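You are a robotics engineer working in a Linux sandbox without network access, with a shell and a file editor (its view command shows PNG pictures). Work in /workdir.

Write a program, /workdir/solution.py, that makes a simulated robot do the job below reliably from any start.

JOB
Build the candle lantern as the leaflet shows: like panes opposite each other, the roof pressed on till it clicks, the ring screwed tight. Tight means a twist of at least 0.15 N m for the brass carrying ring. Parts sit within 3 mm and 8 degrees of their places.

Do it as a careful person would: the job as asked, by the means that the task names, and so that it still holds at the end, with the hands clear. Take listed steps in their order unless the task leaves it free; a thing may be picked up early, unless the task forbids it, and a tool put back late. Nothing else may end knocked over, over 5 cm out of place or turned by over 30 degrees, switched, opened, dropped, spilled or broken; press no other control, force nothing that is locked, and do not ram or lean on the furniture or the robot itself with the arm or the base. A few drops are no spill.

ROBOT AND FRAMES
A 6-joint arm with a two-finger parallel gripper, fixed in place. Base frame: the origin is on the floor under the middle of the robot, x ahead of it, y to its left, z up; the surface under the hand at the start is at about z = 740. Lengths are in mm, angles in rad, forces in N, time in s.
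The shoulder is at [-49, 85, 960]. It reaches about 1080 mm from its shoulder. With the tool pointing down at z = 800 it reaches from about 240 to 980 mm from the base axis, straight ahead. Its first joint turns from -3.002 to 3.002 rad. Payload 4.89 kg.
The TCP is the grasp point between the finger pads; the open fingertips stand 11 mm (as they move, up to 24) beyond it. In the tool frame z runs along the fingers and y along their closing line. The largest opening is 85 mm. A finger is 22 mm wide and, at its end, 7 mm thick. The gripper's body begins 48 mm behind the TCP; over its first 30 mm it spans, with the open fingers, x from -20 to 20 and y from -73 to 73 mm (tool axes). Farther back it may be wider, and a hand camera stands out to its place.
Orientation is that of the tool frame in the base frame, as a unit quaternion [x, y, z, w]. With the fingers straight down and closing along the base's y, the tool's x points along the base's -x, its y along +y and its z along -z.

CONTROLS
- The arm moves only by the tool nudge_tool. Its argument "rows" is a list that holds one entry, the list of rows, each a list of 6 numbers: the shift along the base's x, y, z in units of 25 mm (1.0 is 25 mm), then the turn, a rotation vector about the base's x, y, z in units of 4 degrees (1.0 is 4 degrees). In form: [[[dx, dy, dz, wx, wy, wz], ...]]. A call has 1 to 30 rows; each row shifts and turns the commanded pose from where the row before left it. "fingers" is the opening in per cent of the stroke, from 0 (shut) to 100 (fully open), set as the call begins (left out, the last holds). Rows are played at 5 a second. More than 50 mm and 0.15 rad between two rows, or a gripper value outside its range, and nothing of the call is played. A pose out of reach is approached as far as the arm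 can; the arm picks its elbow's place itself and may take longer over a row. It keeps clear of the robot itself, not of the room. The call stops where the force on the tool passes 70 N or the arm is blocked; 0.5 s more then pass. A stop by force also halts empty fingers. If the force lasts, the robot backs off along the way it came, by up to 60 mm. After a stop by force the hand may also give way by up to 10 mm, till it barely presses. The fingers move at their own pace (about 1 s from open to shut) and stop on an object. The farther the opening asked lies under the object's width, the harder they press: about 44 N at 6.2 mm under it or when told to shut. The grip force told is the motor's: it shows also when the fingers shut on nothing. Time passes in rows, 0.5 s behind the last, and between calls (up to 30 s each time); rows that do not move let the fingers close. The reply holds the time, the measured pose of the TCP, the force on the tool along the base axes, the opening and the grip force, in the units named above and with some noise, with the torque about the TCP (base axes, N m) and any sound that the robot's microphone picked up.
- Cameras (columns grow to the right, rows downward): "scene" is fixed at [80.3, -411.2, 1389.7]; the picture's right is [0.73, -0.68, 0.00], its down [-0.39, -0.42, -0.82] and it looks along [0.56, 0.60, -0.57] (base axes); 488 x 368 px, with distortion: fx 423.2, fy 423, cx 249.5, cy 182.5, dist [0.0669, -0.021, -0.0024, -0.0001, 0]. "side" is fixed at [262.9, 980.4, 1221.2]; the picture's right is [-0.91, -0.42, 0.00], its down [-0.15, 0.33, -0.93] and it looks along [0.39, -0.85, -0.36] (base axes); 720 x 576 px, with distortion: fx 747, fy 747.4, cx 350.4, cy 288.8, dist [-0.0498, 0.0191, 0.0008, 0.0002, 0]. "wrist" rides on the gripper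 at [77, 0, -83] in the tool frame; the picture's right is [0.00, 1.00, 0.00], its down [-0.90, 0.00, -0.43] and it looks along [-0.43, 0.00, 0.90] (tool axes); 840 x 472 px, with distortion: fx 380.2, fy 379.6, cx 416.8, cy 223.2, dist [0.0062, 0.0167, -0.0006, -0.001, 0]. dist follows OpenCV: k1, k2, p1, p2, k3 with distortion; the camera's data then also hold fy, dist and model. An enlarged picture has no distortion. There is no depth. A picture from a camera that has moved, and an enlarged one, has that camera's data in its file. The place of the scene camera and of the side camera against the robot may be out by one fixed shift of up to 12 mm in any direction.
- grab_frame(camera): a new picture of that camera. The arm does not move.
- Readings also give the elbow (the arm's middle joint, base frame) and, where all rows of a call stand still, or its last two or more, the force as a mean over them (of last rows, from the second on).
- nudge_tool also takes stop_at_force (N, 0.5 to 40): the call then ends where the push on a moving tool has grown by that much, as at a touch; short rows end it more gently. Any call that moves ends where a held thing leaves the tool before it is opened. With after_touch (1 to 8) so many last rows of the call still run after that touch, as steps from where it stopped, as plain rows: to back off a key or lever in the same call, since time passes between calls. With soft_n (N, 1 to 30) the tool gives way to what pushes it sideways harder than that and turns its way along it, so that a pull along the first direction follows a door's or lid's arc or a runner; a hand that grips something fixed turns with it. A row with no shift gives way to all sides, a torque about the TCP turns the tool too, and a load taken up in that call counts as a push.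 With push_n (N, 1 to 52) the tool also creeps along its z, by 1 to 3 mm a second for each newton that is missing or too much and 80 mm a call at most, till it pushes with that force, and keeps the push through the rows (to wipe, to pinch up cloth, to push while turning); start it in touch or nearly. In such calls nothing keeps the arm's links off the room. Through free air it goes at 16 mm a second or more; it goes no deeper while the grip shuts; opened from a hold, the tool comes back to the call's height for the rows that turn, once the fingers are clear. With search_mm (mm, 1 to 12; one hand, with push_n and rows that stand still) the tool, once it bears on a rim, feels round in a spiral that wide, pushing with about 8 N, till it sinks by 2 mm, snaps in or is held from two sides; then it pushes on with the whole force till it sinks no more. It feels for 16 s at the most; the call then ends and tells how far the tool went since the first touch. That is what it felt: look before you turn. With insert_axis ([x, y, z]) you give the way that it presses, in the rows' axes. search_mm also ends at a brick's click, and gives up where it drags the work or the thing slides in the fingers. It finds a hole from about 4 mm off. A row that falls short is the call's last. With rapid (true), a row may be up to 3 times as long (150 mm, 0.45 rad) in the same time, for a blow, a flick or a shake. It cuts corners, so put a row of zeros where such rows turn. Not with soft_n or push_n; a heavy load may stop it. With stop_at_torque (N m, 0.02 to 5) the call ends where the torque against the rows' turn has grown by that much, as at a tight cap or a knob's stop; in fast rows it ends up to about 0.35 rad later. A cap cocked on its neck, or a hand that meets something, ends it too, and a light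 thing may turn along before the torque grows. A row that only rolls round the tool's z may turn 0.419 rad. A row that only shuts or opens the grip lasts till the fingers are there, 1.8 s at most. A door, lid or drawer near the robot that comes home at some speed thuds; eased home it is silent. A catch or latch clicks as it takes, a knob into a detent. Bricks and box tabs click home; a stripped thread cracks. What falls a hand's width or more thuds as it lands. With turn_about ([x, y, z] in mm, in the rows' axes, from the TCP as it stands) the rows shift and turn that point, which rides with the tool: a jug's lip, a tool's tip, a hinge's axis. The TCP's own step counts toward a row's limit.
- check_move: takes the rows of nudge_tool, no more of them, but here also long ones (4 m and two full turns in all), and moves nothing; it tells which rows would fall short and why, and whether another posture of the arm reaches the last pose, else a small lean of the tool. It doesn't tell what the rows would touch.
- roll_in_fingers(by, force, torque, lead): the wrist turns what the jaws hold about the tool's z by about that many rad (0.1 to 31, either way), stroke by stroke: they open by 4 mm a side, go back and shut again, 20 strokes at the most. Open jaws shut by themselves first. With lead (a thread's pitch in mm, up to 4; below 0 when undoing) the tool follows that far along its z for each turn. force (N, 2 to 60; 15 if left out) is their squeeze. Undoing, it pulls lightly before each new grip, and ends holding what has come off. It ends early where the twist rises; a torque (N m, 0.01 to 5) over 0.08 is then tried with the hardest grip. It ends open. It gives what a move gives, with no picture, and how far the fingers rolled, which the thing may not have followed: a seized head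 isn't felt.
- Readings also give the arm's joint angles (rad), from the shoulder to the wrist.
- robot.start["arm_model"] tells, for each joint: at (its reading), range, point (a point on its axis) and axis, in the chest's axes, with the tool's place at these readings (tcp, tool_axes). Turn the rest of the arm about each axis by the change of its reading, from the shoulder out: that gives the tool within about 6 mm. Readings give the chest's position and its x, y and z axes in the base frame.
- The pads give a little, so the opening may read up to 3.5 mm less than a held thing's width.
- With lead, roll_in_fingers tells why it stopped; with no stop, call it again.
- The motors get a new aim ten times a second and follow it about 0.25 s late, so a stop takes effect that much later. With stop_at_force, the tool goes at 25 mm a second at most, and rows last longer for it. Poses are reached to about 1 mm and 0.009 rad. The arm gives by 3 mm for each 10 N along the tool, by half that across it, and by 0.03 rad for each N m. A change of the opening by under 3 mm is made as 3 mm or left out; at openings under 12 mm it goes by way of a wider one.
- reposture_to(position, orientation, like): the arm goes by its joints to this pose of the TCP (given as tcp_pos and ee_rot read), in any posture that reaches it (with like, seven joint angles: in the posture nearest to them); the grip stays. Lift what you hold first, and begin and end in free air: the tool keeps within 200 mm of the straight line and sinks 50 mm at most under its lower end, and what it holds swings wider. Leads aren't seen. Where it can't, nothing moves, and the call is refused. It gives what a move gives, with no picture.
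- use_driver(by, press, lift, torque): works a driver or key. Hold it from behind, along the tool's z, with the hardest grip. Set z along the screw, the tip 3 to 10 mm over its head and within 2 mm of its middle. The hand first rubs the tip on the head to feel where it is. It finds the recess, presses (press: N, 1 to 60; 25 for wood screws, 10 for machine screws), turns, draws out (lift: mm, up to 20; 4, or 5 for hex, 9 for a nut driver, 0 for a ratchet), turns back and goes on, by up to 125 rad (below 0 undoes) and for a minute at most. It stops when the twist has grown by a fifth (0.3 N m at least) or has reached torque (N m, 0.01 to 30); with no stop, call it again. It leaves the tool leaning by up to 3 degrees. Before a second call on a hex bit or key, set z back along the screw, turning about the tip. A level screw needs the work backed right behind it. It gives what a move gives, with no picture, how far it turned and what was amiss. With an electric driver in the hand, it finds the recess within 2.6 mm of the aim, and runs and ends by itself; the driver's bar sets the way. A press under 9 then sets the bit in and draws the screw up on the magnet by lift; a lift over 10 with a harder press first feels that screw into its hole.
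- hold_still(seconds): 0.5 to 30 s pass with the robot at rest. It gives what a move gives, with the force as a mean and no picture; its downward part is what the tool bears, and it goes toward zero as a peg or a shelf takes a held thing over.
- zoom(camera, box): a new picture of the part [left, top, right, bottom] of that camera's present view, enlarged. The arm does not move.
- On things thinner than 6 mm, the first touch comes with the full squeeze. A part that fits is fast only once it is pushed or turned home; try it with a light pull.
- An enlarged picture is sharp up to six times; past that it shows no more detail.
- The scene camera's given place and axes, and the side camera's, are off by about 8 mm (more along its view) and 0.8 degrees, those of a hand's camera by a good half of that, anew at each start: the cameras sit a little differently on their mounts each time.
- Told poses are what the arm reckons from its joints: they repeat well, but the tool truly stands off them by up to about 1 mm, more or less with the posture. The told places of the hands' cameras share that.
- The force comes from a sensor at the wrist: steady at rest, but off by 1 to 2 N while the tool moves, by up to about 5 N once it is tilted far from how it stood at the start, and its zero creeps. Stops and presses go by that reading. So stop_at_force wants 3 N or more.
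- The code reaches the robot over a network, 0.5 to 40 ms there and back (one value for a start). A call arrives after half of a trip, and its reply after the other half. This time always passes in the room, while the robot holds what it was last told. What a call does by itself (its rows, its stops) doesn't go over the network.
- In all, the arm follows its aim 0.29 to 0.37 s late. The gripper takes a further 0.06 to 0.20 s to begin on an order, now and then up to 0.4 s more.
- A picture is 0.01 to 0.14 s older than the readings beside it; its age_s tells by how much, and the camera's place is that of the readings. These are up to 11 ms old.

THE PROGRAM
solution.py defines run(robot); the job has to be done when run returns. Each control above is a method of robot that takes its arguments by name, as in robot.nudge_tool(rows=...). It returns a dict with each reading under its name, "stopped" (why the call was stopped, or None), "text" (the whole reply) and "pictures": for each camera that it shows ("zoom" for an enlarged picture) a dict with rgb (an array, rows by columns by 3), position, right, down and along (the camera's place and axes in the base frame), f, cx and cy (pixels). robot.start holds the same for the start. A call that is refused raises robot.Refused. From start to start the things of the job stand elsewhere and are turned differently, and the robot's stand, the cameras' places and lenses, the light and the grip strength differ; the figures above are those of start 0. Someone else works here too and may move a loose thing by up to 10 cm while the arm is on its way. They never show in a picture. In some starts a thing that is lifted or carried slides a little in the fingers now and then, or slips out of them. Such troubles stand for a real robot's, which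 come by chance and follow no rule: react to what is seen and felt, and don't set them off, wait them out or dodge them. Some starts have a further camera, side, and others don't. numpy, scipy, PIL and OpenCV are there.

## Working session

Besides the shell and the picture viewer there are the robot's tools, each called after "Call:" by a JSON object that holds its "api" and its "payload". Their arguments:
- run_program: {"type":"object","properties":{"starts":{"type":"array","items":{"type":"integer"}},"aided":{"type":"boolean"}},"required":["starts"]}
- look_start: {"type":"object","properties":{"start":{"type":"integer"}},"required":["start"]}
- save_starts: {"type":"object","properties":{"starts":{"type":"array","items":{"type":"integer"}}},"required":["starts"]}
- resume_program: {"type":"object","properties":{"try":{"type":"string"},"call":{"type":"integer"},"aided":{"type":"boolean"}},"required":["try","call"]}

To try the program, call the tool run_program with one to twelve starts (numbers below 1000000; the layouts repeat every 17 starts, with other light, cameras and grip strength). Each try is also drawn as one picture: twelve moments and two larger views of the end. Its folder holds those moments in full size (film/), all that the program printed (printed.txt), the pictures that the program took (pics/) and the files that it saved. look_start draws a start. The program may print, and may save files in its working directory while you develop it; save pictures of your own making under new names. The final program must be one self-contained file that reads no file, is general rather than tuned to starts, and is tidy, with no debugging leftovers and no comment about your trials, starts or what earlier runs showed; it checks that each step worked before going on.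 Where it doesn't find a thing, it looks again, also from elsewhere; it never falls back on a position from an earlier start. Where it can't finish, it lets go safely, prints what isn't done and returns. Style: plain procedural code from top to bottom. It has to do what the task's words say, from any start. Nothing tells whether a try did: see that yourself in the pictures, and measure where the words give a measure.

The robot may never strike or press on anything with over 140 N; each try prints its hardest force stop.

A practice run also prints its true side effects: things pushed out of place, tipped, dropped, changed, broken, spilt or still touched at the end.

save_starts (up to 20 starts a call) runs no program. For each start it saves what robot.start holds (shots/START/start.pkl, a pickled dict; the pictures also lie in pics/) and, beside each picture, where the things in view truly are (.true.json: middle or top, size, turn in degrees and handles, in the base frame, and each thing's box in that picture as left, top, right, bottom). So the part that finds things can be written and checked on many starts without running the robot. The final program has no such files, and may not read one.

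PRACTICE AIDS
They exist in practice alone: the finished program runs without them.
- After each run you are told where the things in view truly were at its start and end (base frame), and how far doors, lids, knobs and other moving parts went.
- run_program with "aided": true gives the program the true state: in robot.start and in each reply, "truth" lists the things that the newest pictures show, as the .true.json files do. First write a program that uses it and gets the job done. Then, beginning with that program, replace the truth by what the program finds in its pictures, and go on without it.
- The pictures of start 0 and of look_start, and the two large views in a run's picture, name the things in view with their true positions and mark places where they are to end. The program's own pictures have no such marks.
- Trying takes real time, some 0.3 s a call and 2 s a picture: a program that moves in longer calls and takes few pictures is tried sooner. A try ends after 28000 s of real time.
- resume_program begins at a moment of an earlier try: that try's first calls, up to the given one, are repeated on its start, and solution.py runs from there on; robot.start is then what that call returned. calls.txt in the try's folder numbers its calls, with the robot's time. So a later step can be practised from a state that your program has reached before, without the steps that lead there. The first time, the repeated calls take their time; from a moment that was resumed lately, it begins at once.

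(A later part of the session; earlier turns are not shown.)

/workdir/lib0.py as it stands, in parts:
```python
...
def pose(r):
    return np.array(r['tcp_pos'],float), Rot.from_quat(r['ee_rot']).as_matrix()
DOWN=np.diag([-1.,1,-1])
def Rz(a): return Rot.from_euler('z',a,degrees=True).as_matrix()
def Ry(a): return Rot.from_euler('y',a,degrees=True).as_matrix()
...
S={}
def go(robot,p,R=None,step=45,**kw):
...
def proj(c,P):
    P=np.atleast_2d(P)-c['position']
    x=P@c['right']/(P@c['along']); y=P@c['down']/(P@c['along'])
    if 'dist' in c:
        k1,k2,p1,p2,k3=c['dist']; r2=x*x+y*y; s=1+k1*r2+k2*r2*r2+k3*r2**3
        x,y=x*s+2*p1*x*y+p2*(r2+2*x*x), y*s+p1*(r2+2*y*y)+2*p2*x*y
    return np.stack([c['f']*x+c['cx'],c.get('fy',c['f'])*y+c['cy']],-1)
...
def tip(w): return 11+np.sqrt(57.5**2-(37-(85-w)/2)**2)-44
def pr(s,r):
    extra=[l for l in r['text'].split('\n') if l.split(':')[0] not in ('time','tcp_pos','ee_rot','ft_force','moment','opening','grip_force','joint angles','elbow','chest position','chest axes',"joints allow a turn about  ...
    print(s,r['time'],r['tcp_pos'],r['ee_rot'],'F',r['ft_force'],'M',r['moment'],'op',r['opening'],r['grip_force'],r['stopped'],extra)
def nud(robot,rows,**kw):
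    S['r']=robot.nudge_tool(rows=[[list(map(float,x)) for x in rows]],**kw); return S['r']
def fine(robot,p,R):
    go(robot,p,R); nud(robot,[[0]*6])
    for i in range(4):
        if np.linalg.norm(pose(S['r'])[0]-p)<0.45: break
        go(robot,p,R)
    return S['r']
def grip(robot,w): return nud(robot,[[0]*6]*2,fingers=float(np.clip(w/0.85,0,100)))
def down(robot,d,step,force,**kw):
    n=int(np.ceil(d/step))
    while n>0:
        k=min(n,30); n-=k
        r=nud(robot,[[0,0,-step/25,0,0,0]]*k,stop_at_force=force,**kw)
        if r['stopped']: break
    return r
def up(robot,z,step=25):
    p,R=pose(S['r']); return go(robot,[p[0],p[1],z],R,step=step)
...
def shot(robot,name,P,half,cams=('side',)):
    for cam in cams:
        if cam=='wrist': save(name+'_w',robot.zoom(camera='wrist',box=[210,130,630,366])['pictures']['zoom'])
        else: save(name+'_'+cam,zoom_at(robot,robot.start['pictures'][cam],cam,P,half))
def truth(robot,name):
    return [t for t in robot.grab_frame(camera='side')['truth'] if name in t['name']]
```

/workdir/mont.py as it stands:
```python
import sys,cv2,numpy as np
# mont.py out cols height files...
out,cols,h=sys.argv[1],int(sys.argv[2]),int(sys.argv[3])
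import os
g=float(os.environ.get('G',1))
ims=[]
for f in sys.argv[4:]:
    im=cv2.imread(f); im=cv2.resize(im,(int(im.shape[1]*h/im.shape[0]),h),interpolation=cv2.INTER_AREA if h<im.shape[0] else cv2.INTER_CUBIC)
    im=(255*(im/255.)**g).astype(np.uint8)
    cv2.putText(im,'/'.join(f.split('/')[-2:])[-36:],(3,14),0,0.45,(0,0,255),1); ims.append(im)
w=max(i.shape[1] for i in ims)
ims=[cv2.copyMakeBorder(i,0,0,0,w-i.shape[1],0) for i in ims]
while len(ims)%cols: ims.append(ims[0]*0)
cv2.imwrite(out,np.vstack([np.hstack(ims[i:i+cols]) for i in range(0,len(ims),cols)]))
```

```bash
cd /workdir/runs/004_start0; sed -e 's/the force on the tool changed by as much as was asked; the commanded pose now lies on the row.s line, as far along as the tool got/FORCE/g' -e "s/'size[^]]*\], //g" printed.txt | grep -v '^at\|^up\|^open' | awk 'NR<=36 || NR>=72' | cut -c1-260 | head -58; python3 ../../mont.py ../../v/a.png 3 360 {cup,candle,pane0,pane2,roof,cowl}_held_w.png;  python3 ../../mont.py ../../v/b.png 4 400 {cup,candle,pane0,roof}_in_side.png {roof,cowl}_held_side.png end*.png
```

```text
grip 13.8 [799.9, -141.9, 790.3] [0.0, 1.0, 0.0, 0.0] F [0.1, -0.5, 0.0] M [0.07, 0.02, 0.02] op 30.8 43.2 None ['mean force: [0.34, -0.53, -0.18]']
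over 28.0 [567.2, 228.6, 826.1] [-0.325, 0.946, 0.0, 0.0] F [0.3, -0.2, -1.4] M [0.03, 0.05, 0.0] op 30.8 43.6 None []
down 30.6 [567.7, 228.3, 811.4] [-0.325, 0.946, 0.0, 0.0] F [-0.5, -0.2, -1.6] M [0.03, -0.06, 0.03] op 30.8 43.8 None []
down 32.8 [567.3, 228.1, 804.9] [-0.325, 0.946, 0.0, 0.001] F [-0.1, -0.3, -0.2] M [0.06, 0.04, 0.01] op 30.8 44.2 stopped in row 8: FORCE ["stopped in row 8: FORCE"]
hold 33.8 [567.3, 228.1, 804.9] [-0.325, 0.946, 0.0, 0.001] F [0.4, -0.3, 0.3] M [0.07, 0.04, 0.01] op 30.8 44.1 None ['mean force: [0.12, -0.21, 0.28]']
push10 35.7 [567.3, 228.1, 804.9] [-0.325, 0.946, 0.0, 0.001] F [-3.3, -0.4, 10.6] M [0.14, 0.1, -0.01] op 30.8 43.7 None ['mean force: [-1.93, -0.81, 8.25]']
push20 37.5 [567.3, 228.1, 804.9] [-0.325, 0.946, 0.0, 0.001] F [-5.2, -1.3, 20.4] M [0.03, 0.26, 0.0] op 30.8 44.2 None ['mean force: [-4.5, -1.19, 17.78]']
[{'name': 'brass candle cup', 'centre': [567.0, 228.0, 774.0], 'yaw': 129.0, 'tilt': 0, 'foot_top_z': [754.0, 794.0]}]
[{'name': 'brass candle cup', 'centre': [568.0, 228.0, 774.0], 'yaw': 129.0, 'tilt': 0, 'foot_top_z': [754.0, 794.0]}]
grip 57.1 [687.4, -36.8, 796.7] [0.001, 1.0, 0.0, 0.001] F [0.6, -0.3, -0.1] M [0.06, 0.09, 0.0] op 22.0 43.9 None ['mean force: [0.25, -0.48, 0.11]']
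over 69.0 [566.3, 227.6, 858.3] [-0.326, 0.945, 0.0, 0.001] F [0.3, -0.3, -0.3] M [0.05, 0.06, 0.01] op 22.0 43.8 None []
down 71.7 [566.8, 227.8, 843.4] [-0.326, 0.945, 0.0, 0.001] F [0.0, -0.6, -0.3] M [0.09, 0.02, 0.0] op 22.0 44.4 None []
down 74.1 [566.5, 227.3, 834.8] [-0.326, 0.945, 0.0, 0.001] F [0.1, -0.7, 0.7] M [0.11, 0.04, 0.0] op 22.0 43.9 stopped in row 9: FORCE ["stopped in row 9: FORCE"]
hold 75.1 [566.5, 227.3, 834.8] [-0.326, 0.945, 0.0, 0.001] F [0.5, -0.4, 0.4] M [0.06, 0.1, 0.0] op 22.0 44.1 None ['mean force: [0.19, -0.58, 0.41]']
push10 77.0 [566.7, 227.2, 834.8] [-0.326, 0.945, 0.001, 0.001] F [-1.9, -0.9, 9.7] M [0.09, 0.16, 0.01] op 22.0 43.4 None ['mean force: [-1.77, -1.27, 9.11]']
push20 78.8 [566.9, 227.2, 834.7] [-0.326, 0.945, 0.001, 0.001] F [-4.0, -1.5, 19.7] M [0.1, 0.23, 0.02] op 22.0 43.6 None ['mean force: [-3.82, -1.58, 18.3]']
[{'name': 'brass candle cup', 'centre': [568.0, 228.0, 774.0], 'yaw': 129.0, 'tilt': 0, 'foot_top_z': [754.0, 794.0]}, {'name': 'beeswax candle', 'centre': [567.0, 228.0, 806.0], 'yaw': 63.0, 'tilt': 0, 'foot_top_z': [778.0, 834.0]}]
[{'name': 'brass candle cup', 'centre': [568.0, 228.0, 774.0], 'yaw': 129.0, 'tilt': 0, 'foot_top_z': [754.0, 794.0]}, {'name': 'beeswax candle', 'centre': [568.0, 228.0, 806.0], 'yaw': 63.0, 'tilt': 0, 'foot_top_z': [778.0, 834.0]}]
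grip 94.5 [788.9, 402.7, 856.2] [-0.316, 0.949, -0.003, -0.002] F [0.1, 0.2, 0.1] M [0.11, 0.13, 0.02] op 2.8 38.6 None ['mean force: [0.17, -0.27, -0.02]']
over 105.6 [537.9, 264.3, 975.8] [-0.327, 0.945, -0.003, -0.003] F [0.7, -0.6, -1.0] M [0.1, 0.11, -0.01] op 2.8 39.1 None []
down 108.2 [538.2, 264.7, 960.9] [-0.327, 0.945, -0.002, -0.003] F [0.1, -0.2, -0.8] M [0.04, 0.02, 0.0] op 2.8 38.3 None []
down 110.8 [538.4, 265.0, 946.2] [-0.327, 0.945, -0.002, -0.003] F [0.3, -0.4, -0.9] M [0.08, 0.06, 0.01] op 2.8 38.8 None []
down 113.5 [538.1, 264.9, 931.1] [-0.327, 0.945, -0.002, -0.003] F [0.3, -0.3, -0.7] M [0.05, 0.06, 0.01] op 2.8 38.8 None []
down 116.1 [538.1, 264.9, 915.9] [-0.327, 0.945, -0.002, -0.003] F [0.3, -0.1, -0.6] M [0.01, 0.04, 0.03] op 2.8 38.5 None []
down 118.8 [538.4, 264.9, 901.4] [-0.327, 0.945, -0.002, -0.003] F [-0.4, -0.3, -0.7] M [0.04, -0.01, 0.0] op 2.8 38.5 None []
down 121.4 [538.1, 265.0, 886.2] [-0.327, 0.945, -0.002, -0.003] F [0.3, -0.4, -0.7] M [0.06, 0.05, 0.01] op 2.8 38.7 None []
down 124.0 [538.4, 265.0, 870.9] [-0.327, 0.945, -0.002, -0.003] F [0.5, -0.6, -0.9] M [0.08, 0.08, 0.01] op 2.8 38.3 None []
down 126.5 [538.1, 264.7, 862.3] [-0.327, 0.945, -0.003, -0.003] F [0.0, -0.8, -0.2] M [0.13, -0.02, 0.01] op 2.8 38.8 stopped in row 9: FORCE ["stopped in row 9: FORCE"]
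hold 127.5 [538.1, 264.7, 862.3] [-0.327, 0.945, -0.002, -0.003] F [-0.2, -1.0, 0.3] M [0.16, -0.01, 0.01] op 2.8 38.5 None ['mean force: [-0.01, -0.87, 0.26]']
[{'name': 'amber glass pane', 'centre': [539.0, 265.0, 806.0], 'yaw': 38.0, 'tilt': 0, 'foot_top_z': [754.0, 858.0]}, {'name': 'green glass pane', 'centre': [740.0, 467.0, 800.0], 'yaw': 37.0, 'tilt': 0, 'foot_top_z': [748.0, 852.0]}, {'name': 'amber glass pan
[{'name': 'amber glass pane', 'centre': [539.0, 265.0, 806.0], 'yaw': 38.0, 'tilt': 0, 'foot_top_z': [754.0, 858.0]}, {'name': 'green glass pane', 'centre': [740.0, 467.0, 800.0], 'yaw': 37.0, 'tilt': 0, 'foot_top_z': [748.0, 852.0]}, {'name': 'amber glass pan
grip 142.2 [764.5, 435.0, 855.8] [-0.314, 0.949, -0.001, 0.0] F [-0.1, -0.8, -0.6] M [0.11, -0.01, 0.02] op 2.8 38.9 None ['mean force: [-0.16, -0.67, -0.67]']
over 153.1 [595.9, 190.5, 976.9] [-0.322, 0.947, -0.003, 0.001] F [0.1, 0.0, -0.8] M [-0.01, 0.03, -0.01] op 2.8 39.2 None []
down 155.7 [595.9, 190.7, 961.5] [-0.322, 0.947, -0.002, 0.002] F [-0.2, -0.4, -0.5] M [0.11, 0.02, 0.02] op 2.8 38.9 None []
down 158.4 [595.9, 191.1, 946.6] [-0.322, 0.947, -0.002, 0.001] F [0.2, -0.1, -0.4] M [0.04, 0.05, 0.03] op 2.8 39.3 None []
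down 161.0 [596.2, 191.2, 931.7] [-0.322, 0.947, -0.002, 0.001] F [-0.1, 0.0, -0.7] M [0.01, 0.02, 0.02] op 2.8 38.6 None []
over 297.9 [567.0, 227.4, 933.3] [-0.327, 0.945, -0.004, 0.0] F [0.6, -1.4, -2.0] M [0.18, 0.11, 0.02] op 38.0 44.0 None []
down 300.5 [567.5, 227.8, 919.1] [-0.328, 0.945, -0.001, 0.0] F [-0.6, 0.4, 0.9] M [0.16, 0.2, 0.0] op 38.0 43.5 None []
down 301.9 [567.5, 228.0, 919.0] [-0.328, 0.945, -0.002, 0.0] F [-0.1, 0.1, 1.1] M [0.06, 0.08, 0.0] op 38.0 43.8 stopped in row 4: FORCE ["stopped in row 4: FORCE"]
hold 302.9 [567.5, 228.0, 918.9] [-0.328, 0.945, -0.002, 0.0] F [-0.1, -0.8, 1.2] M [0.11, 0.1, 0.0] op 38.0 43.9 None ['mean force: [-0.06, -0.55, 1.15]']
push10 304.8 [567.7, 228.1, 918.9] [-0.328, 0.945, -0.003, 0.0] F [-0.8, -0.6, 7.3] M [0.05, 0.18, 0.0] op 38.0 43.7 None ['mean force: [-0.8, -0.74, 6.84]']
push20 306.6 [567.7, 228.1, 918.7] [-0.328, 0.945, -0.002, 0.001] F [-2.2, 0.4, 18.9] M [0.08, 0.21, 0.0] op 38.0 43.9 None ['mean force: [-1.91, -0.01, 16.82]']
push30 308.5 [567.3, 228.3, 917.6] [-0.328, 0.945, -0.001, 0.003] F [-8.5, -0.7, 28.2] M [0.08, 0.24, -0.01] op 38.0 43.7 None ['mean force: [-6.31, 0.22, 26.17]', 'heard: snap']
push45 310.3 [568.0, 228.5, 912.9] [-0.328, 0.945, 0.0, 0.005] F [-7.0, -0.4, 37.7] M [0.22, 0.18, 0.02] op 38.0 43.6 None ['mean force: [-8.48, 0.1, 36.88]']
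[{'name': 'copper lantern roof', 'centre': [567.0, 228.0, 894.0], 'yaw': 38.0, 'tilt': 0, 'foot_top_z': [854.0, 934.0]}]
[{'name': 'copper lantern roof', 'centre': [567.0, 228.0, 894.0], 'yaw': 38.0, 'tilt': 0, 'foot_top_z': [854.0, 934.0]}]
grip 328.7 [535.4, -132.3, 761.9] [0.0, 1.0, -0.001, -0.004] F [0.2, -1.0, -0.4] M [0.15, 0.03, 0.03] op 54.0 43.4 None ['mean force: [-0.01, -0.92, -0.04]']
over 340.8 [566.0, 227.5, 966.4] [-0.326, 0.945, 0.002, -0.001] F [0.1, -0.9, -0.4] M [0.12, 0.03, 0.01] op 54.0 43.9 None []
down 343.4 [566.3, 227.9, 951.2] [-0.326, 0.945, 0.002, -0.001] F [-0.3, -0.6, 0.3] M [0.06, -0.01, 0.02] op 54.0 44.0 None []
down 346.0 [566.5, 227.6, 936.5] [-0.326, 0.945, 0.002, -0.001] F [0.2, -0.2, 0.2] M [0.03, 0.06, 0.02] op 54.0 42.6 None []
down 347.8 [566.6, 227.9, 933.8] [-0.325, 0.946, 0.0, -0.001] F [0.2, -0.8, 0.6] M [0.14, 0.04, 0.04] op 54.0 43.1 stopped in row 6: FORCE ["stopped in row 6: FORCE"]
hold 348.8 [566.6, 227.9, 933.8] [-0.325, 0.946, 0.0, -0.001] F [0.1, -1.3, -0.3] M [0.16, 0.05, 0.04] op 54.0 43.6 None ['mean force: [0.07, -0.93, 0.1]']
[{'name': 'chimney cowl', 'centre': [566.0, 228.0, 919.0], 'yaw': -25.0, 'tilt': 0, 'foot_top_z': [912.0, 925.0]}]
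[{'name': 'chimney cowl', 'centre': [566.0, 228.0, 919.0], 'yaw': -25.0, 'tilt': 0, 'foot_top_z': [912.0, 925.0]}]
```

View /workdir/v/a.png

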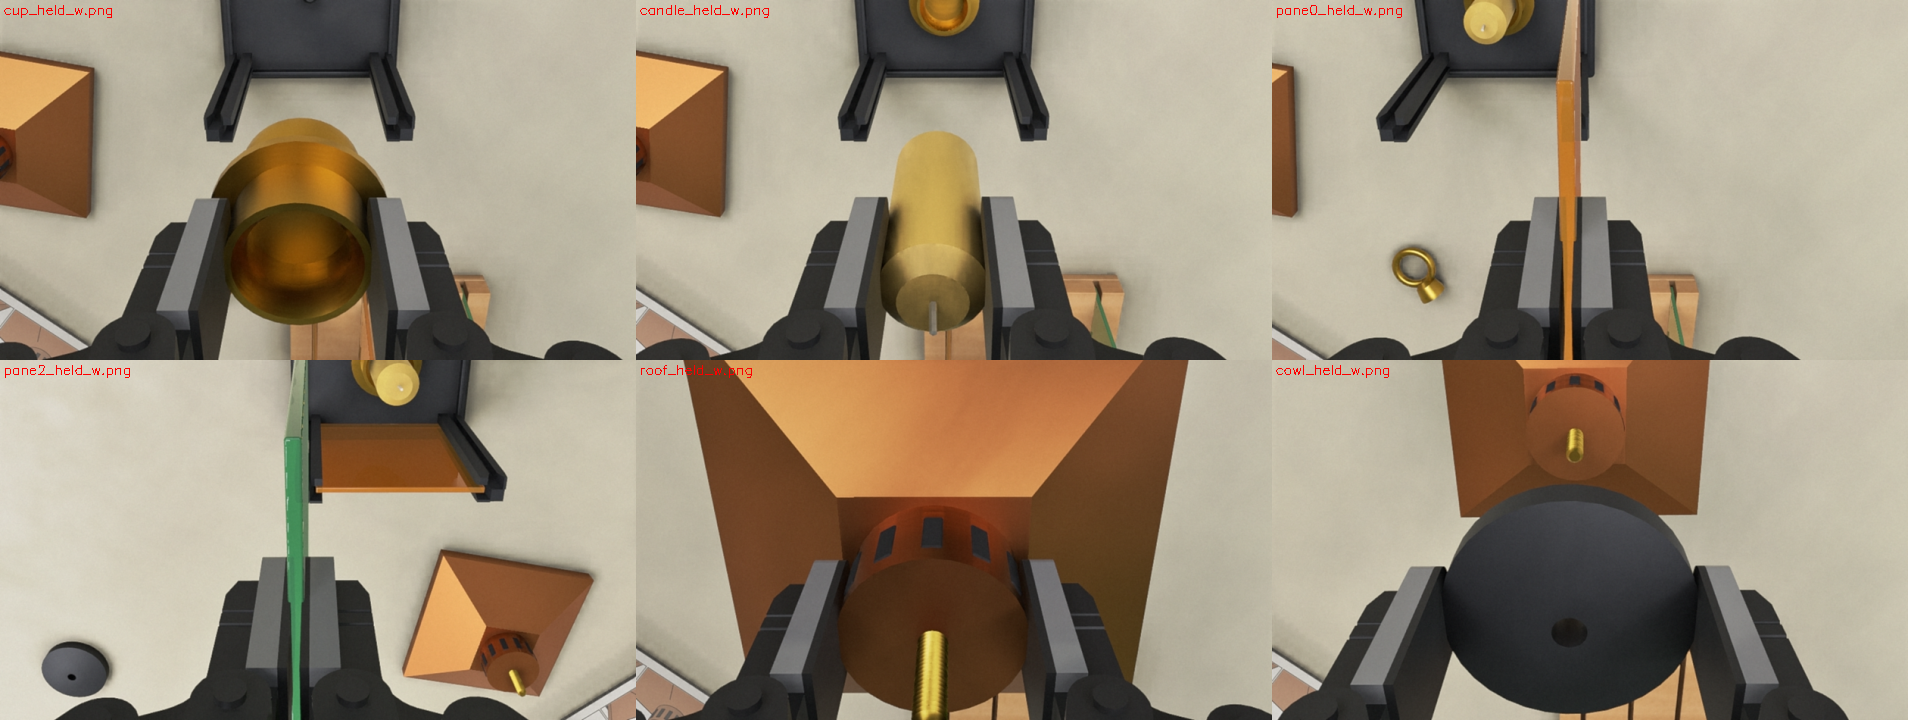

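View /workdir/v/b.png

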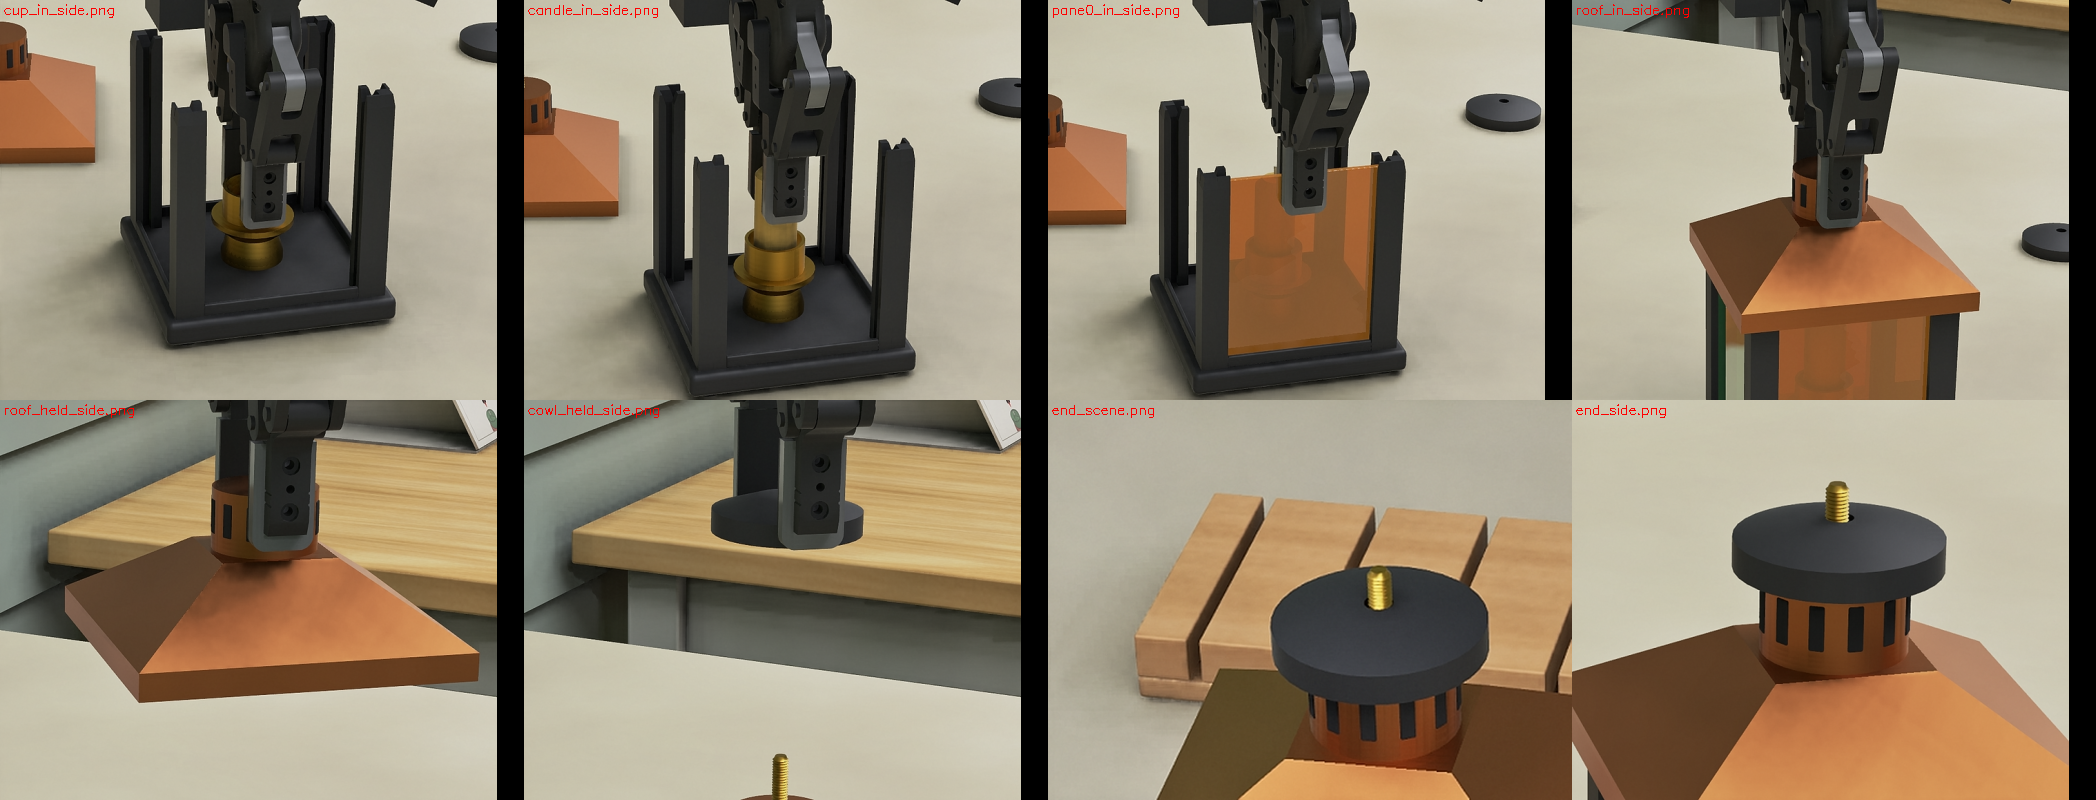

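```bash
cd /workdir; cp solution.py aided1.py
cat lib0.py > solution.py; cat >> solution.py <<'E'
def run(robot):
    S['r']=robot.start
    for k,yaw in enumerate([22,112]):
        pr('a',go(robot,[420,560,1000],Rz(yaw)@DOWN,fingers=50))
        shot(robot,f'hand{k}',np.array([420,560,1100]),150)
E
```

```text
(no output)
```

Call:
{"api": "resume_program", "payload": {"try": "004_start0", "call": 264, "aided": true}}

```text
start 0: the program crashed; ended at 354 s after 1 calls; force stops 0; side effects: none; picture: runs/005_start0/film.png
truly, at the start (base frame, mm): cast lantern frame middle [567.0, 228.0, 801.0], turned -142.0 degrees; brass candle cup middle [800.0, -142.0, 760.0], turned 91.0 degrees; beeswax candle middle [688.0, -37.0, 768.0], turned 25.0 degrees; amber glass pane middle [789.0, 403.0, 800.0], turned 37.0 degrees; green glass pane middle [740.0, 467.0, 800.0], turned 37.0 degrees; amber glass pane middle [765.0, 435.0, 800.0], turned 37.0 degrees; green glass pane middle [716.0, 499.0, 800.0], turned 37.0 degrees; chimney cowl middle [535.0, -133.0, 747.0], turned -63.0 degrees; copper lantern roof middle [783.0, 116.0, 780.0], turned 27.0 degrees; brass carrying ring middle [798.0, 300.0, 747.0], turned -21.0 degrees
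truly, at the end (base frame, mm): cast lantern frame middle [567.0, 228.0, 801.0], turned -142.0 degrees; brass candle cup middle [568.0, 228.0, 774.0], turned 129.0 degrees; beeswax candle middle [568.0, 228.0, 806.0], turned 63.0 degrees; amber glass pane middle [539.0, 265.0, 806.0], turned 38.0 degrees; green glass pane middle [530.0, 199.0, 806.0], turned -52.0 degrees; amber glass pane middle [597.0, 191.0, 806.0], turned 38.0 degrees; green glass pane middle [604.0, 257.0, 806.0], turned -52.0 degrees; chimney cowl middle [566.0, 228.0, 919.0], turned -25.0 degrees; copper lantern roof middle [567.0, 228.0, 894.0], turned 38.0 degrees; brass carrying ring middle [798.0, 300.0, 747.0], turned -21.0 degrees; slotted pane rack middle [752.0, 451.0, 752.0], turned 37.0 degrees
a 354.5 [420.0, 560.6, 999.9] [-0.194, 0.981, -0.001, -0.003] F [0.5, -1.1, -0.3] M [0.17, 0.09, 0.01] op 42.8 0.0 None []
Traceback (most recent call last):
  File "solution.py", line 75, in run
    shot(robot,f'hand{k}',np.array([420,560,1100]),150)
    ~~~~^^^^^^^^^^^^^^^^^^^^^^^^^^^^^^^^^^^^^^^^^^^^^^^
  File "solution.py", line 68, in shot
    else: save(name+'_'+cam,zoom_at(robot,robot.start['pictures'][cam],cam,P,half))
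                                          ~~~~~~~~~~~~~~~~~~~~~~~^^^^^
KeyError: 'side'
```

```bash
cd /workdir; cat lib0.py > solution.py; cat >> solution.py <<'E'
def run(robot):
    S['r']=robot.hold_still(seconds=0.5)
    robot.start['pictures'].update(robot.grab_frame(camera='side')['pictures'])
    for k,yaw in enumerate([22,112]):
        pr('a',go(robot,[420,560,1100],Rz(yaw)@DOWN,fingers=50))
        shot(robot,f'hand{k}',np.array([420,560,1130]),120)
        pr('a',go(robot,[520,330,1020],Rz(yaw)@DOWN,fingers=50))
        shot(robot,f'handb{k}',np.array([520,330,1120]),150)
E
```

```text
(no output)
```

Call:
{"api": "resume_program", "payload": {"try": "004_start0", "call": 264, "aided": true}}

```text
start 0: the program ran to its end; ended at 363 s after 10 calls; force stops 0; side effects: none; picture: runs/006_start0/film.png
truly, at the start (base frame, mm): cast lantern frame middle [567.0, 228.0, 801.0], turned -142.0 degrees; brass candle cup middle [800.0, -142.0, 760.0], turned 91.0 degrees; beeswax candle middle [688.0, -37.0, 768.0], turned 25.0 degrees; amber glass pane middle [789.0, 403.0, 800.0], turned 37.0 degrees; green glass pane middle [740.0, 467.0, 800.0], turned 37.0 degrees; amber glass pane middle [765.0, 435.0, 800.0], turned 37.0 degrees; green glass pane middle [716.0, 499.0, 800.0], turned 37.0 degrees; chimney cowl middle [535.0, -133.0, 747.0], turned -63.0 degrees; copper lantern roof middle [783.0, 116.0, 780.0], turned 27.0 degrees; brass carrying ring middle [798.0, 300.0, 747.0], turned -21.0 degrees
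truly, at the end (base frame, mm): cast lantern frame middle [567.0, 228.0, 801.0], turned -142.0 degrees; amber glass pane middle [539.0, 265.0, 806.0], turned 38.0 degrees; green glass pane middle [530.0, 199.0, 806.0], turned -52.0 degrees; amber glass pane middle [597.0, 191.0, 806.0], turned 38.0 degrees; green glass pane middle [604.0, 257.0, 806.0], turned -52.0 degrees; chimney cowl middle [566.0, 228.0, 919.0], turned -25.0 degrees; copper lantern roof middle [567.0, 228.0, 894.0], turned 38.0 degrees; brass carrying ring middle [798.0, 300.0, 747.0], turned -21.0 degrees; slotted pane rack middle [752.0, 451.0, 752.0], turned 37.0 degrees
a 355.5 [420.4, 560.3, 1099.9] [-0.195, 0.981, -0.001, -0.003] F [0.4, -0.9, -0.5] M [0.13, 0.07, 0.02] op 42.8 0.0 None []
a 358.3 [520.0, 329.6, 1020.4] [-0.191, 0.982, 0.002, 0.002] F [-0.4, -1.0, 0.3] M [0.14, -0.03, 0.01] op 42.8 0.0 None []
a 361.4 [420.3, 560.9, 1099.0] [0.828, -0.561, 0.0, 0.001] F [0.8, -1.2, -0.4] M [0.19, 0.1, 0.02] op 42.8 0.0 None []
a 363.2 [519.7, 328.9, 1019.8] [0.83, -0.558, 0.0, -0.001] F [0.5, -1.2, -0.1] M [0.15, 0.09, 0.01] op 42.8 0.1 None []
```

```bash
cd /workdir; cat > t1.py <<'E'
from lib0 import *
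out=[]
for k,yaw in enumerate([22,112]):
    c=pickle.load(open(f'runs/006_start0/handb{k}.pkl','rb'))
    u=np.arange(-140,140,0.4); v=np.arange(240,-40,-0.4); X,Z=np.meshgrid(u,v)
    P=np.stack([X,0*X,Z],-1).reshape(-1,3)@Rz(22).T+[520,330,1020]
    uv=proj(c,P).reshape(len(v),len(u),2).astype(np.float32)
    im=cv2.remap(c['rgb'][...,::-1],uv[...,0],uv[...,1],cv2.INTER_LINEAR)
    im=(255*(im/255.)**0.6).astype(np.uint8)
    for g in range(0,280,20):
        i=int(g/0.4); cv2.line(im,(i,0),(i,700),(0,0,255)); cv2.line(im,(0,i),(700,i),(0,0,255)); cv2.putText(im,str(g-140),(i,690),0,0.4,(255,0,0)); cv2.putText(im,str(240-g),(10,i+4),0,0.4,(255,0,0))
    out.append(im)
cv2.imwrite('v/a.png',np.hstack(out))
E
python3 t1.py
```

```text
Traceback (most recent call last):
  File "/workdir/t1.py", line 4, in <module>
    c=pickle.load(open(f'runs/006_start0/handb{k}.pkl','rb'))
                  ~~~~^^^^^^^^^^^^^^^^^^^^^^^^^^^^^^^^^^^^^^
FileNotFoundError: [Errno 2] No such file or directory: 'runs/006_start0/handb0.pkl'
```

View /workdir/v/a.png

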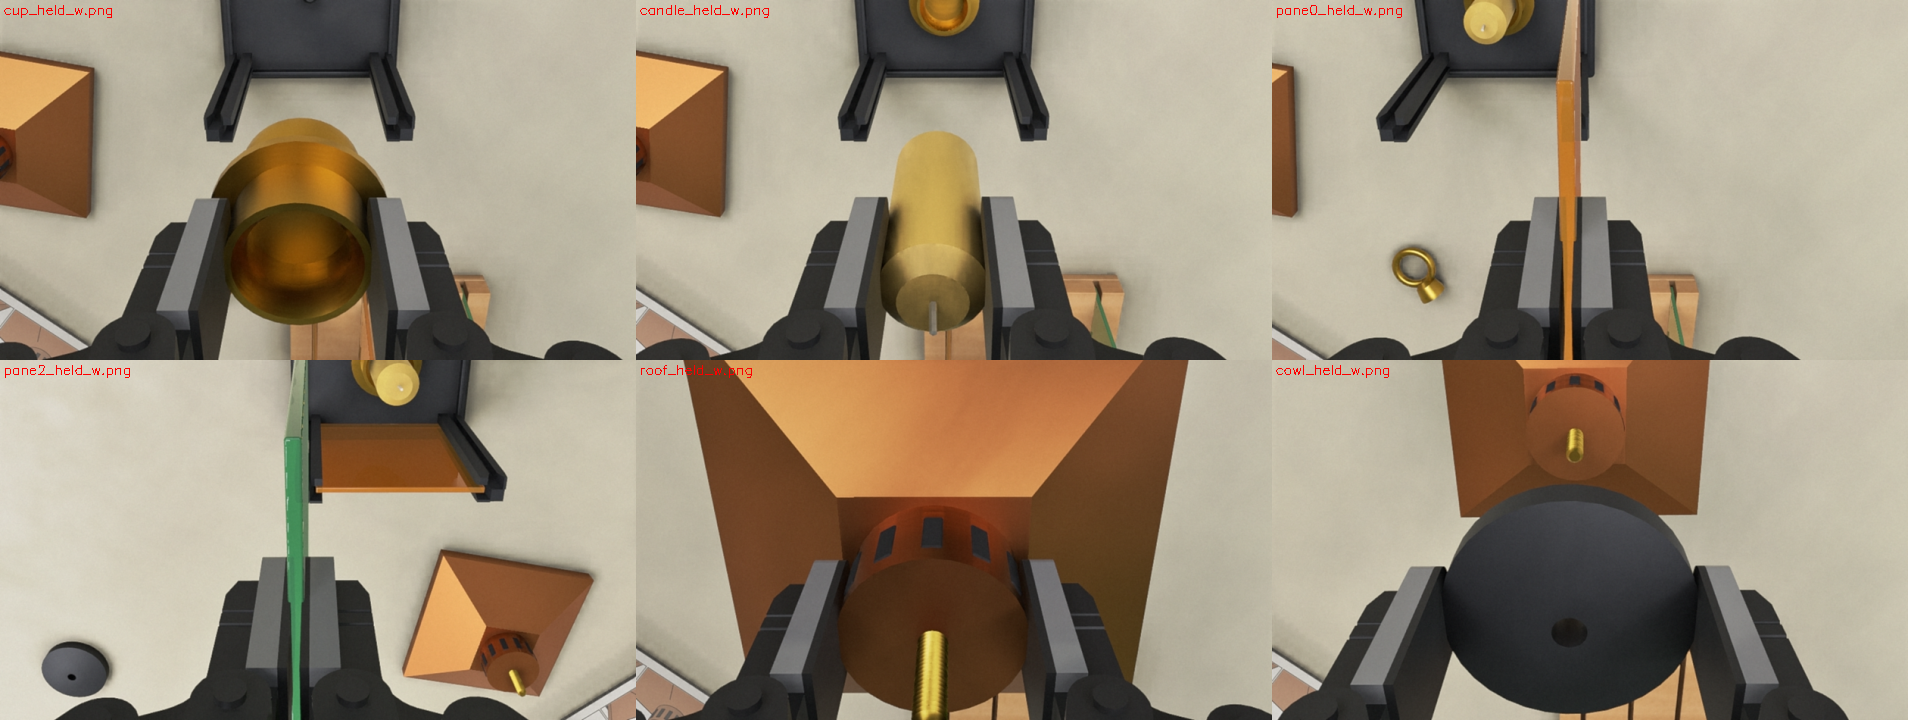

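```bash
cd /workdir; sed -i 's/handb{k}.pkl/handb{k}_side.pkl/' t1.py; python3 t1.py
```

```text
(no output)
```

View /workdir/v/a.png

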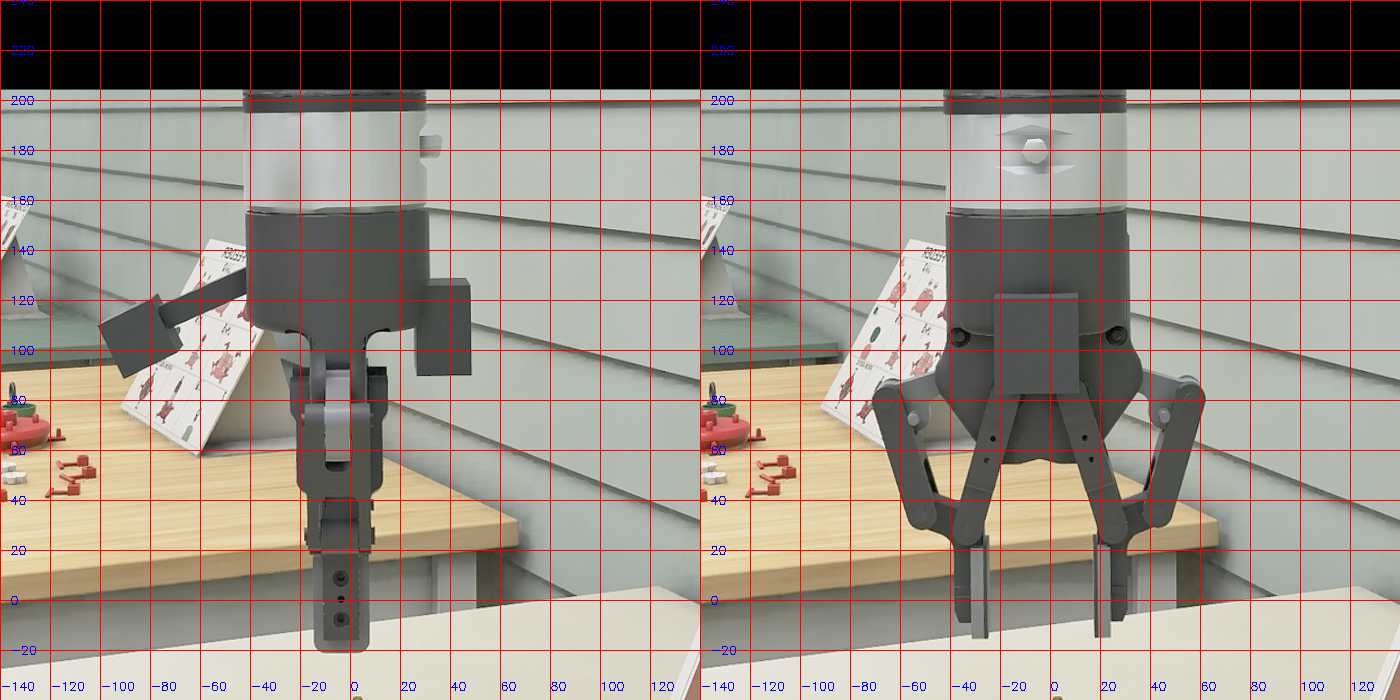

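```bash
cd /workdir
cat lib0.py > solution.py; cat >> solution.py <<'E'
def run(robot):
    S['r']=robot.hold_still(seconds=0.5)
    robot.start['pictures'].update(robot.grab_frame(camera='side')['pictures'])
    t=truth(robot,'ring')[0]; h=t['yaw']-90
    c=np.array(t['centre'])+Rz(h)@[4.5,0,0]
    R=Rz(h)@DOWN
    go(robot,[c[0],c[1],1040],R,fingers=62)
    fine(robot,np.array([c[0],c[1],790]),R)
    pr('at',fine(robot,np.array([c[0],c[1],741+tip(38)]),R))
    pr('grip',grip(robot,0)); up(robot,1040); print(truth(robot,'ring'))
    shot(robot,'a',S['r']['tcp_pos'],50,('side','wrist'))
    h=45; R=Rz(h)@DOWN; c=np.array([520,520,745.5])
    go(robot,[c[0],c[1],1040],R); fine(robot,np.array([c[0],c[1],775]),R)
    pr('down',down(robot,20,1.5,5)); grip(robot,52); up(robot,850); 
    t=truth(robot,'ring'); print(t)
    G=np.array([-7.5,0,tip(38)-3.5])
    R=Rz(h)@Ry(54)@DOWN
    pr('tilt',go(robot,c-R@G+[0,0,60],R))
    pr('near',fine(robot,c-R@G+[0,0,12],R)); grip(robot,44)
    pr('touch',down(robot,20,1,4)); p,Rn=pose(S['r']); print('G at',p+Rn@G)
    nud(robot,[[0,0,1/25,0,0,0]])
    pr('grip',grip(robot,0));  shot(robot,'b',S['r']['tcp_pos'],50,('side','wrist'))
    pr('up',go(robot,c-R@G+[0,0,80],R,step=15))
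    R=Rz(h)@Ry(-45)@DOWN
    pr('tilt',go(robot,c-R@G+[0,0,80],R)); print(truth(robot,'ring'))
    fine(robot,c-R@G+[0,0,32],R)
    pr('touch',down(robot,20,1,4)); p,Rn=pose(S['r']); print('G at',p+Rn@G)
    shot(robot,'c',S['r']['tcp_pos'],90,('side','wrist'))
    grip(robot,52); print(truth(robot,'ring'))
    up(robot,850); R=Rz(h)@DOWN; go(robot,[c[0],c[1],850],R)
    shot(robot,'d',c,50,('side','wrist'))
    t=[t for t in robot.grab_frame(camera='wrist')['truth'] if 'ring' in t['name']][0]; print(t); c=t['centre']
    fine(robot,np.array([c[0],c[1],768-10+tip(38)]),R); pr('grip',grip(robot,0)); up(robot,1040)
    R=Rz(110)@DOWN
    go(robot,[567.2,228,1040],R); shot(robot,'e',S['r']['tcp_pos'],50,('side','wrist'))
    pr('over',fine(robot,np.array([567.2,228,934+18+tip(38)+6]),R))
    pr('touch',down(robot,20,1,5));print(truth(robot,'ring'))
    shot(robot,'f',S['r']['tcp_pos'],60,('side','wrist'))
E
sed -i "s/r\['stopped'\],extra)/(r['stopped'] or '')[:70],[e for e in extra if e!=r['stopped']])/" lib0.py solution.py
```

```text
(no output)
```

Call:
{"api": "resume_program", "payload": {"try": "004_start0", "call": 264, "aided": true}}

```text
start 0: the program ran to its end; ended at 440 s after 78 calls; force stops 0; side effects: none; picture: runs/007_start0/film.png
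truly, at the start (base frame, mm): cast lantern frame middle [567.0, 228.0, 801.0], turned -142.0 degrees; brass candle cup middle [800.0, -142.0, 760.0], turned 91.0 degrees; beeswax candle middle [688.0, -37.0, 768.0], turned 25.0 degrees; amber glass pane middle [789.0, 403.0, 800.0], turned 37.0 degrees; green glass pane middle [740.0, 467.0, 800.0], turned 37.0 degrees; amber glass pane middle [765.0, 435.0, 800.0], turned 37.0 degrees; green glass pane middle [716.0, 499.0, 800.0], turned 37.0 degrees; chimney cowl middle [535.0, -133.0, 747.0], turned -63.0 degrees; copper lantern roof middle [783.0, 116.0, 780.0], turned 27.0 degrees; brass carrying ring middle [798.0, 300.0, 747.0], turned -21.0 degrees
truly, at the end (base frame, mm): cast lantern frame middle [567.0, 228.0, 801.0], turned -142.0 degrees; amber glass pane middle [539.0, 265.0, 806.0], turned 38.0 degrees; green glass pane middle [530.0, 199.0, 806.0], turned -52.0 degrees; amber glass pane middle [597.0, 191.0, 806.0], turned 38.0 degrees; green glass pane middle [604.0, 257.0, 806.0], turned -52.0 degrees; chimney cowl middle [566.0, 228.0, 919.0], turned -25.0 degrees; copper lantern roof middle [567.0, 228.0, 894.0], turned 38.0 degrees; brass carrying ring middle [517.0, 517.0, 747.0], turned 135.0 degrees; slotted pane rack middle [752.0, 451.0, 752.0], turned 37.0 degrees
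9, 'foot_top_z': [732.0, 762.0]}]
tilt 389.4 [526.5, 527.1, 825.8] [-0.346, 0.841, -0.158, -0.384] F [-0.6, -2.1, -0.8] M [0.13, 0.0, -0.07] op 52.5 0.0  ['out of reach, approached as far as the arm can: row 7 (row 7: joint 3 at its end (1 is at the shoulder); short by 3.0 mm and 0.087 rad)']
near 394.5 [524.1, 524.3, 798.4] [-0.344, 0.835, -0.165, -0.397] F [-0.5, -2.2, -0.2] M [0.18, -0.03, -0.06] op 52.5 0.1  ['out of reach, approached as far as the arm can: row 1 (row 1: joint 3 at its end (1 is at the shoulder); short by 25.0 mm and 0.052 rad)']
touch 400.4 [523.8, 523.5, 779.5] [-0.344, 0.835, -0.165, -0.397] F [-1.0, -2.0, -0.8] M [0.12, -0.03, 0.0] op 44.5 0.0  []
G at [516.5109299  516.18838022 761.45177021]
grip 403.1 [523.6, 523.3, 780.4] [-0.344, 0.835, -0.165, -0.397] F [-0.9, -1.7, -0.8] M [0.08, 0.0, 0.02] op 0.0 33.1  ['mean force: [-0.62, -1.87, -0.72]']
up 404.2 [523.3, 523.0, 792.4] [-0.343, 0.833, -0.166, -0.401] F [-0.5, -1.5, -0.8] M [0.07, 0.02, -0.02] op 0.0 33.2  ['out of reach, approached as far as the arm can: row 2 (row 2: joint 3 at its end (1 is at the shoulder); short by 13.0 mm and 0.017 rad)']
tilt 407.5 [505.9, 505.8, 833.9] [-0.354, 0.852, 0.146, 0.356] F [-0.1, 1.1, 0.8] M [-0.17, 0.1, -0.15] op 0.0 33.2  []
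[{'name': 'brass carrying ring', 'centre': [517.0, 518.0, 747.0], 'size': [38.0, 21.0, 47.0], 'yaw': 135.0, 'tilt': 99, 'foot_top_z': [732.0, 762.0]}]
touch 412.7 [507.5, 507.1, 775.7] [-0.354, 0.854, 0.144, 0.353] F [-0.5, 0.3, 0.9] M [-0.1, 0.04, -0.12] op 0.0 33.2 stopped in row 14: the force on the tool changed by as much as was ask []
G at [520.96648921 520.48896945 767.2313466 ]
[{'name': 'brass carrying ring', 'centre': [517.0, 517.0, 747.0], 'size': [38.0, 21.0, 47.0], 'yaw': 135.0, 'tilt': 99, 'foot_top_z': [732.0, 762.0]}]
{'name': 'brass carrying ring', 'centre': [517.0, 517.0, 747.0], 'size': [38.0, 21.0, 47.0], 'yaw': 135.0, 'tilt': 99, 'foot_top_z': [732.0, 762.0]}
grip 424.7 [517.0, 517.6, 781.2] [-0.383, 0.924, 0.0, 0.0] F [-0.1, -0.3, -0.6] M [0.05, 0.01, 0.02] op 0.0 33.2  ['mean force: [-0.18, -0.45, -0.13]']
over 435.5 [567.7, 228.5, 981.3] [0.821, -0.571, -0.003, -0.003] F [0.1, -0.7, -0.2] M [0.1, 0.03, 0.01] op 0.0 33.4  []
touch 440.2 [567.9, 228.5, 961.0] [0.821, -0.571, -0.003, -0.001] F [-0.3, -0.6, 0.2] M [0.08, -0.03, 0.02] op 0.0 32.9  []
[{'name': 'brass carrying ring', 'centre': [517.0, 517.0, 747.0], 'size': [38.0, 21.0, 47.0], 'yaw': 135.0, 'tilt': 99, 'foot_top_z': [732.0, 762.0]}]
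```

```bash
cd /workdir/runs/007_start0; head -12 printed.txt; tail -1 calls.txt; python3 ../../mont.py ../../v/a.png 4 270 ?_*.png
```

```text
at 366.1 [796.6, 296.4, 764.4] [0.825, 0.565, 0.0, 0.0] F [-0.5, -1.2, -0.6] M [0.17, -0.05, 0.0] op 52.8 0.0  []
grip 367.8 [796.6, 296.4, 764.5] [0.824, 0.566, 0.0, 0.0] F [-0.4, -0.8, -0.3] M [0.13, -0.03, 0.01] op 37.5 44.1  ['mean force: [-0.11, -0.98, -0.32]']
[{'name': 'brass carrying ring', 'centre': [798.0, 300.0, 1023.0], 'size': [38.0, 21.0, 47.0], 'yaw': -21.0, 'tilt': 99, 'foot_top_z': [1008.0, 1037.0]}]
down 384.2 [520.1, 519.8, 764.4] [-0.384, 0.923, 0.0, 0.001] F [0.0, -1.2, 0.8] M [0.14, 0.04, 0.02] op 37.5 44.4 stopped in row 10: the force on the tool changed by as much as was ask []
[{'name': 'brass carrying ring', 'centre': [517.0, 518.0, 747.0], 'size': [38.0, 21.0, 47.0], 'yaw': 135.0, 'tilt': 99, 'foot_top_z': [732.0, 762.0]}]
tilt 389.4 [526.5, 527.1, 825.8] [-0.346, 0.841, -0.158, -0.384] F [-0.6, -2.1, -0.8] M [0.13, 0.0, -0.07] op 52.5 0.0  ['out of reach, approached as far as the arm can: row 7 (row 7: joint 3 at its end (1 is at the shoulder); short by 3.0 mm and 0.087 rad)']
near 394.5 [524.1, 524.3, 798.4] [-0.344, 0.835, -0.165, -0.397] F [-0.5, -2.2, -0.2] M [0.18, -0.03, -0.06] op 52.5 0.1  ['out of reach, approached as far as the arm can: row 1 (row 1: joint 3 at its end (1 is at the shoulder); short by 25.0 mm and 0.052 rad)']
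touch 400.4 [523.8, 523.5, 779.5] [-0.344, 0.835, -0.165, -0.397] F [-1.0, -2.0, -0.8] M [0.12, -0.03, 0.0] op 44.5 0.0  []
G at [516.5109299  516.18838022 761.45177021]
grip 403.1 [523.6, 523.3, 780.4] [-0.344, 0.835, -0.165, -0.397] F [-0.9, -1.7, -0.8] M [0.08, 0.0, 0.02] op 0.0 33.1  ['mean force: [-0.62, -1.87, -0.72]']
up 404.2 [523.3, 523.0, 792.4] [-0.343, 0.833, -0.166, -0.401] F [-0.5, -1.5, -0.8] M [0.07, 0.02, -0.02] op 0.0 33.2  ['out of reach, approached as far as the arm can: row 2 (row 2: joint 3 at its end (1 is at the shoulder); short by 13.0 mm and 0.017 rad)']
tilt 407.5 [505.9, 505.8, 833.9] [-0.354, 0.852, 0.146, 0.356] F [-0.1, 1.1, 0.8] M [-0.17, 0.1, -0.15] op 0.0 33.2  []
342 440.2 s zoom
```

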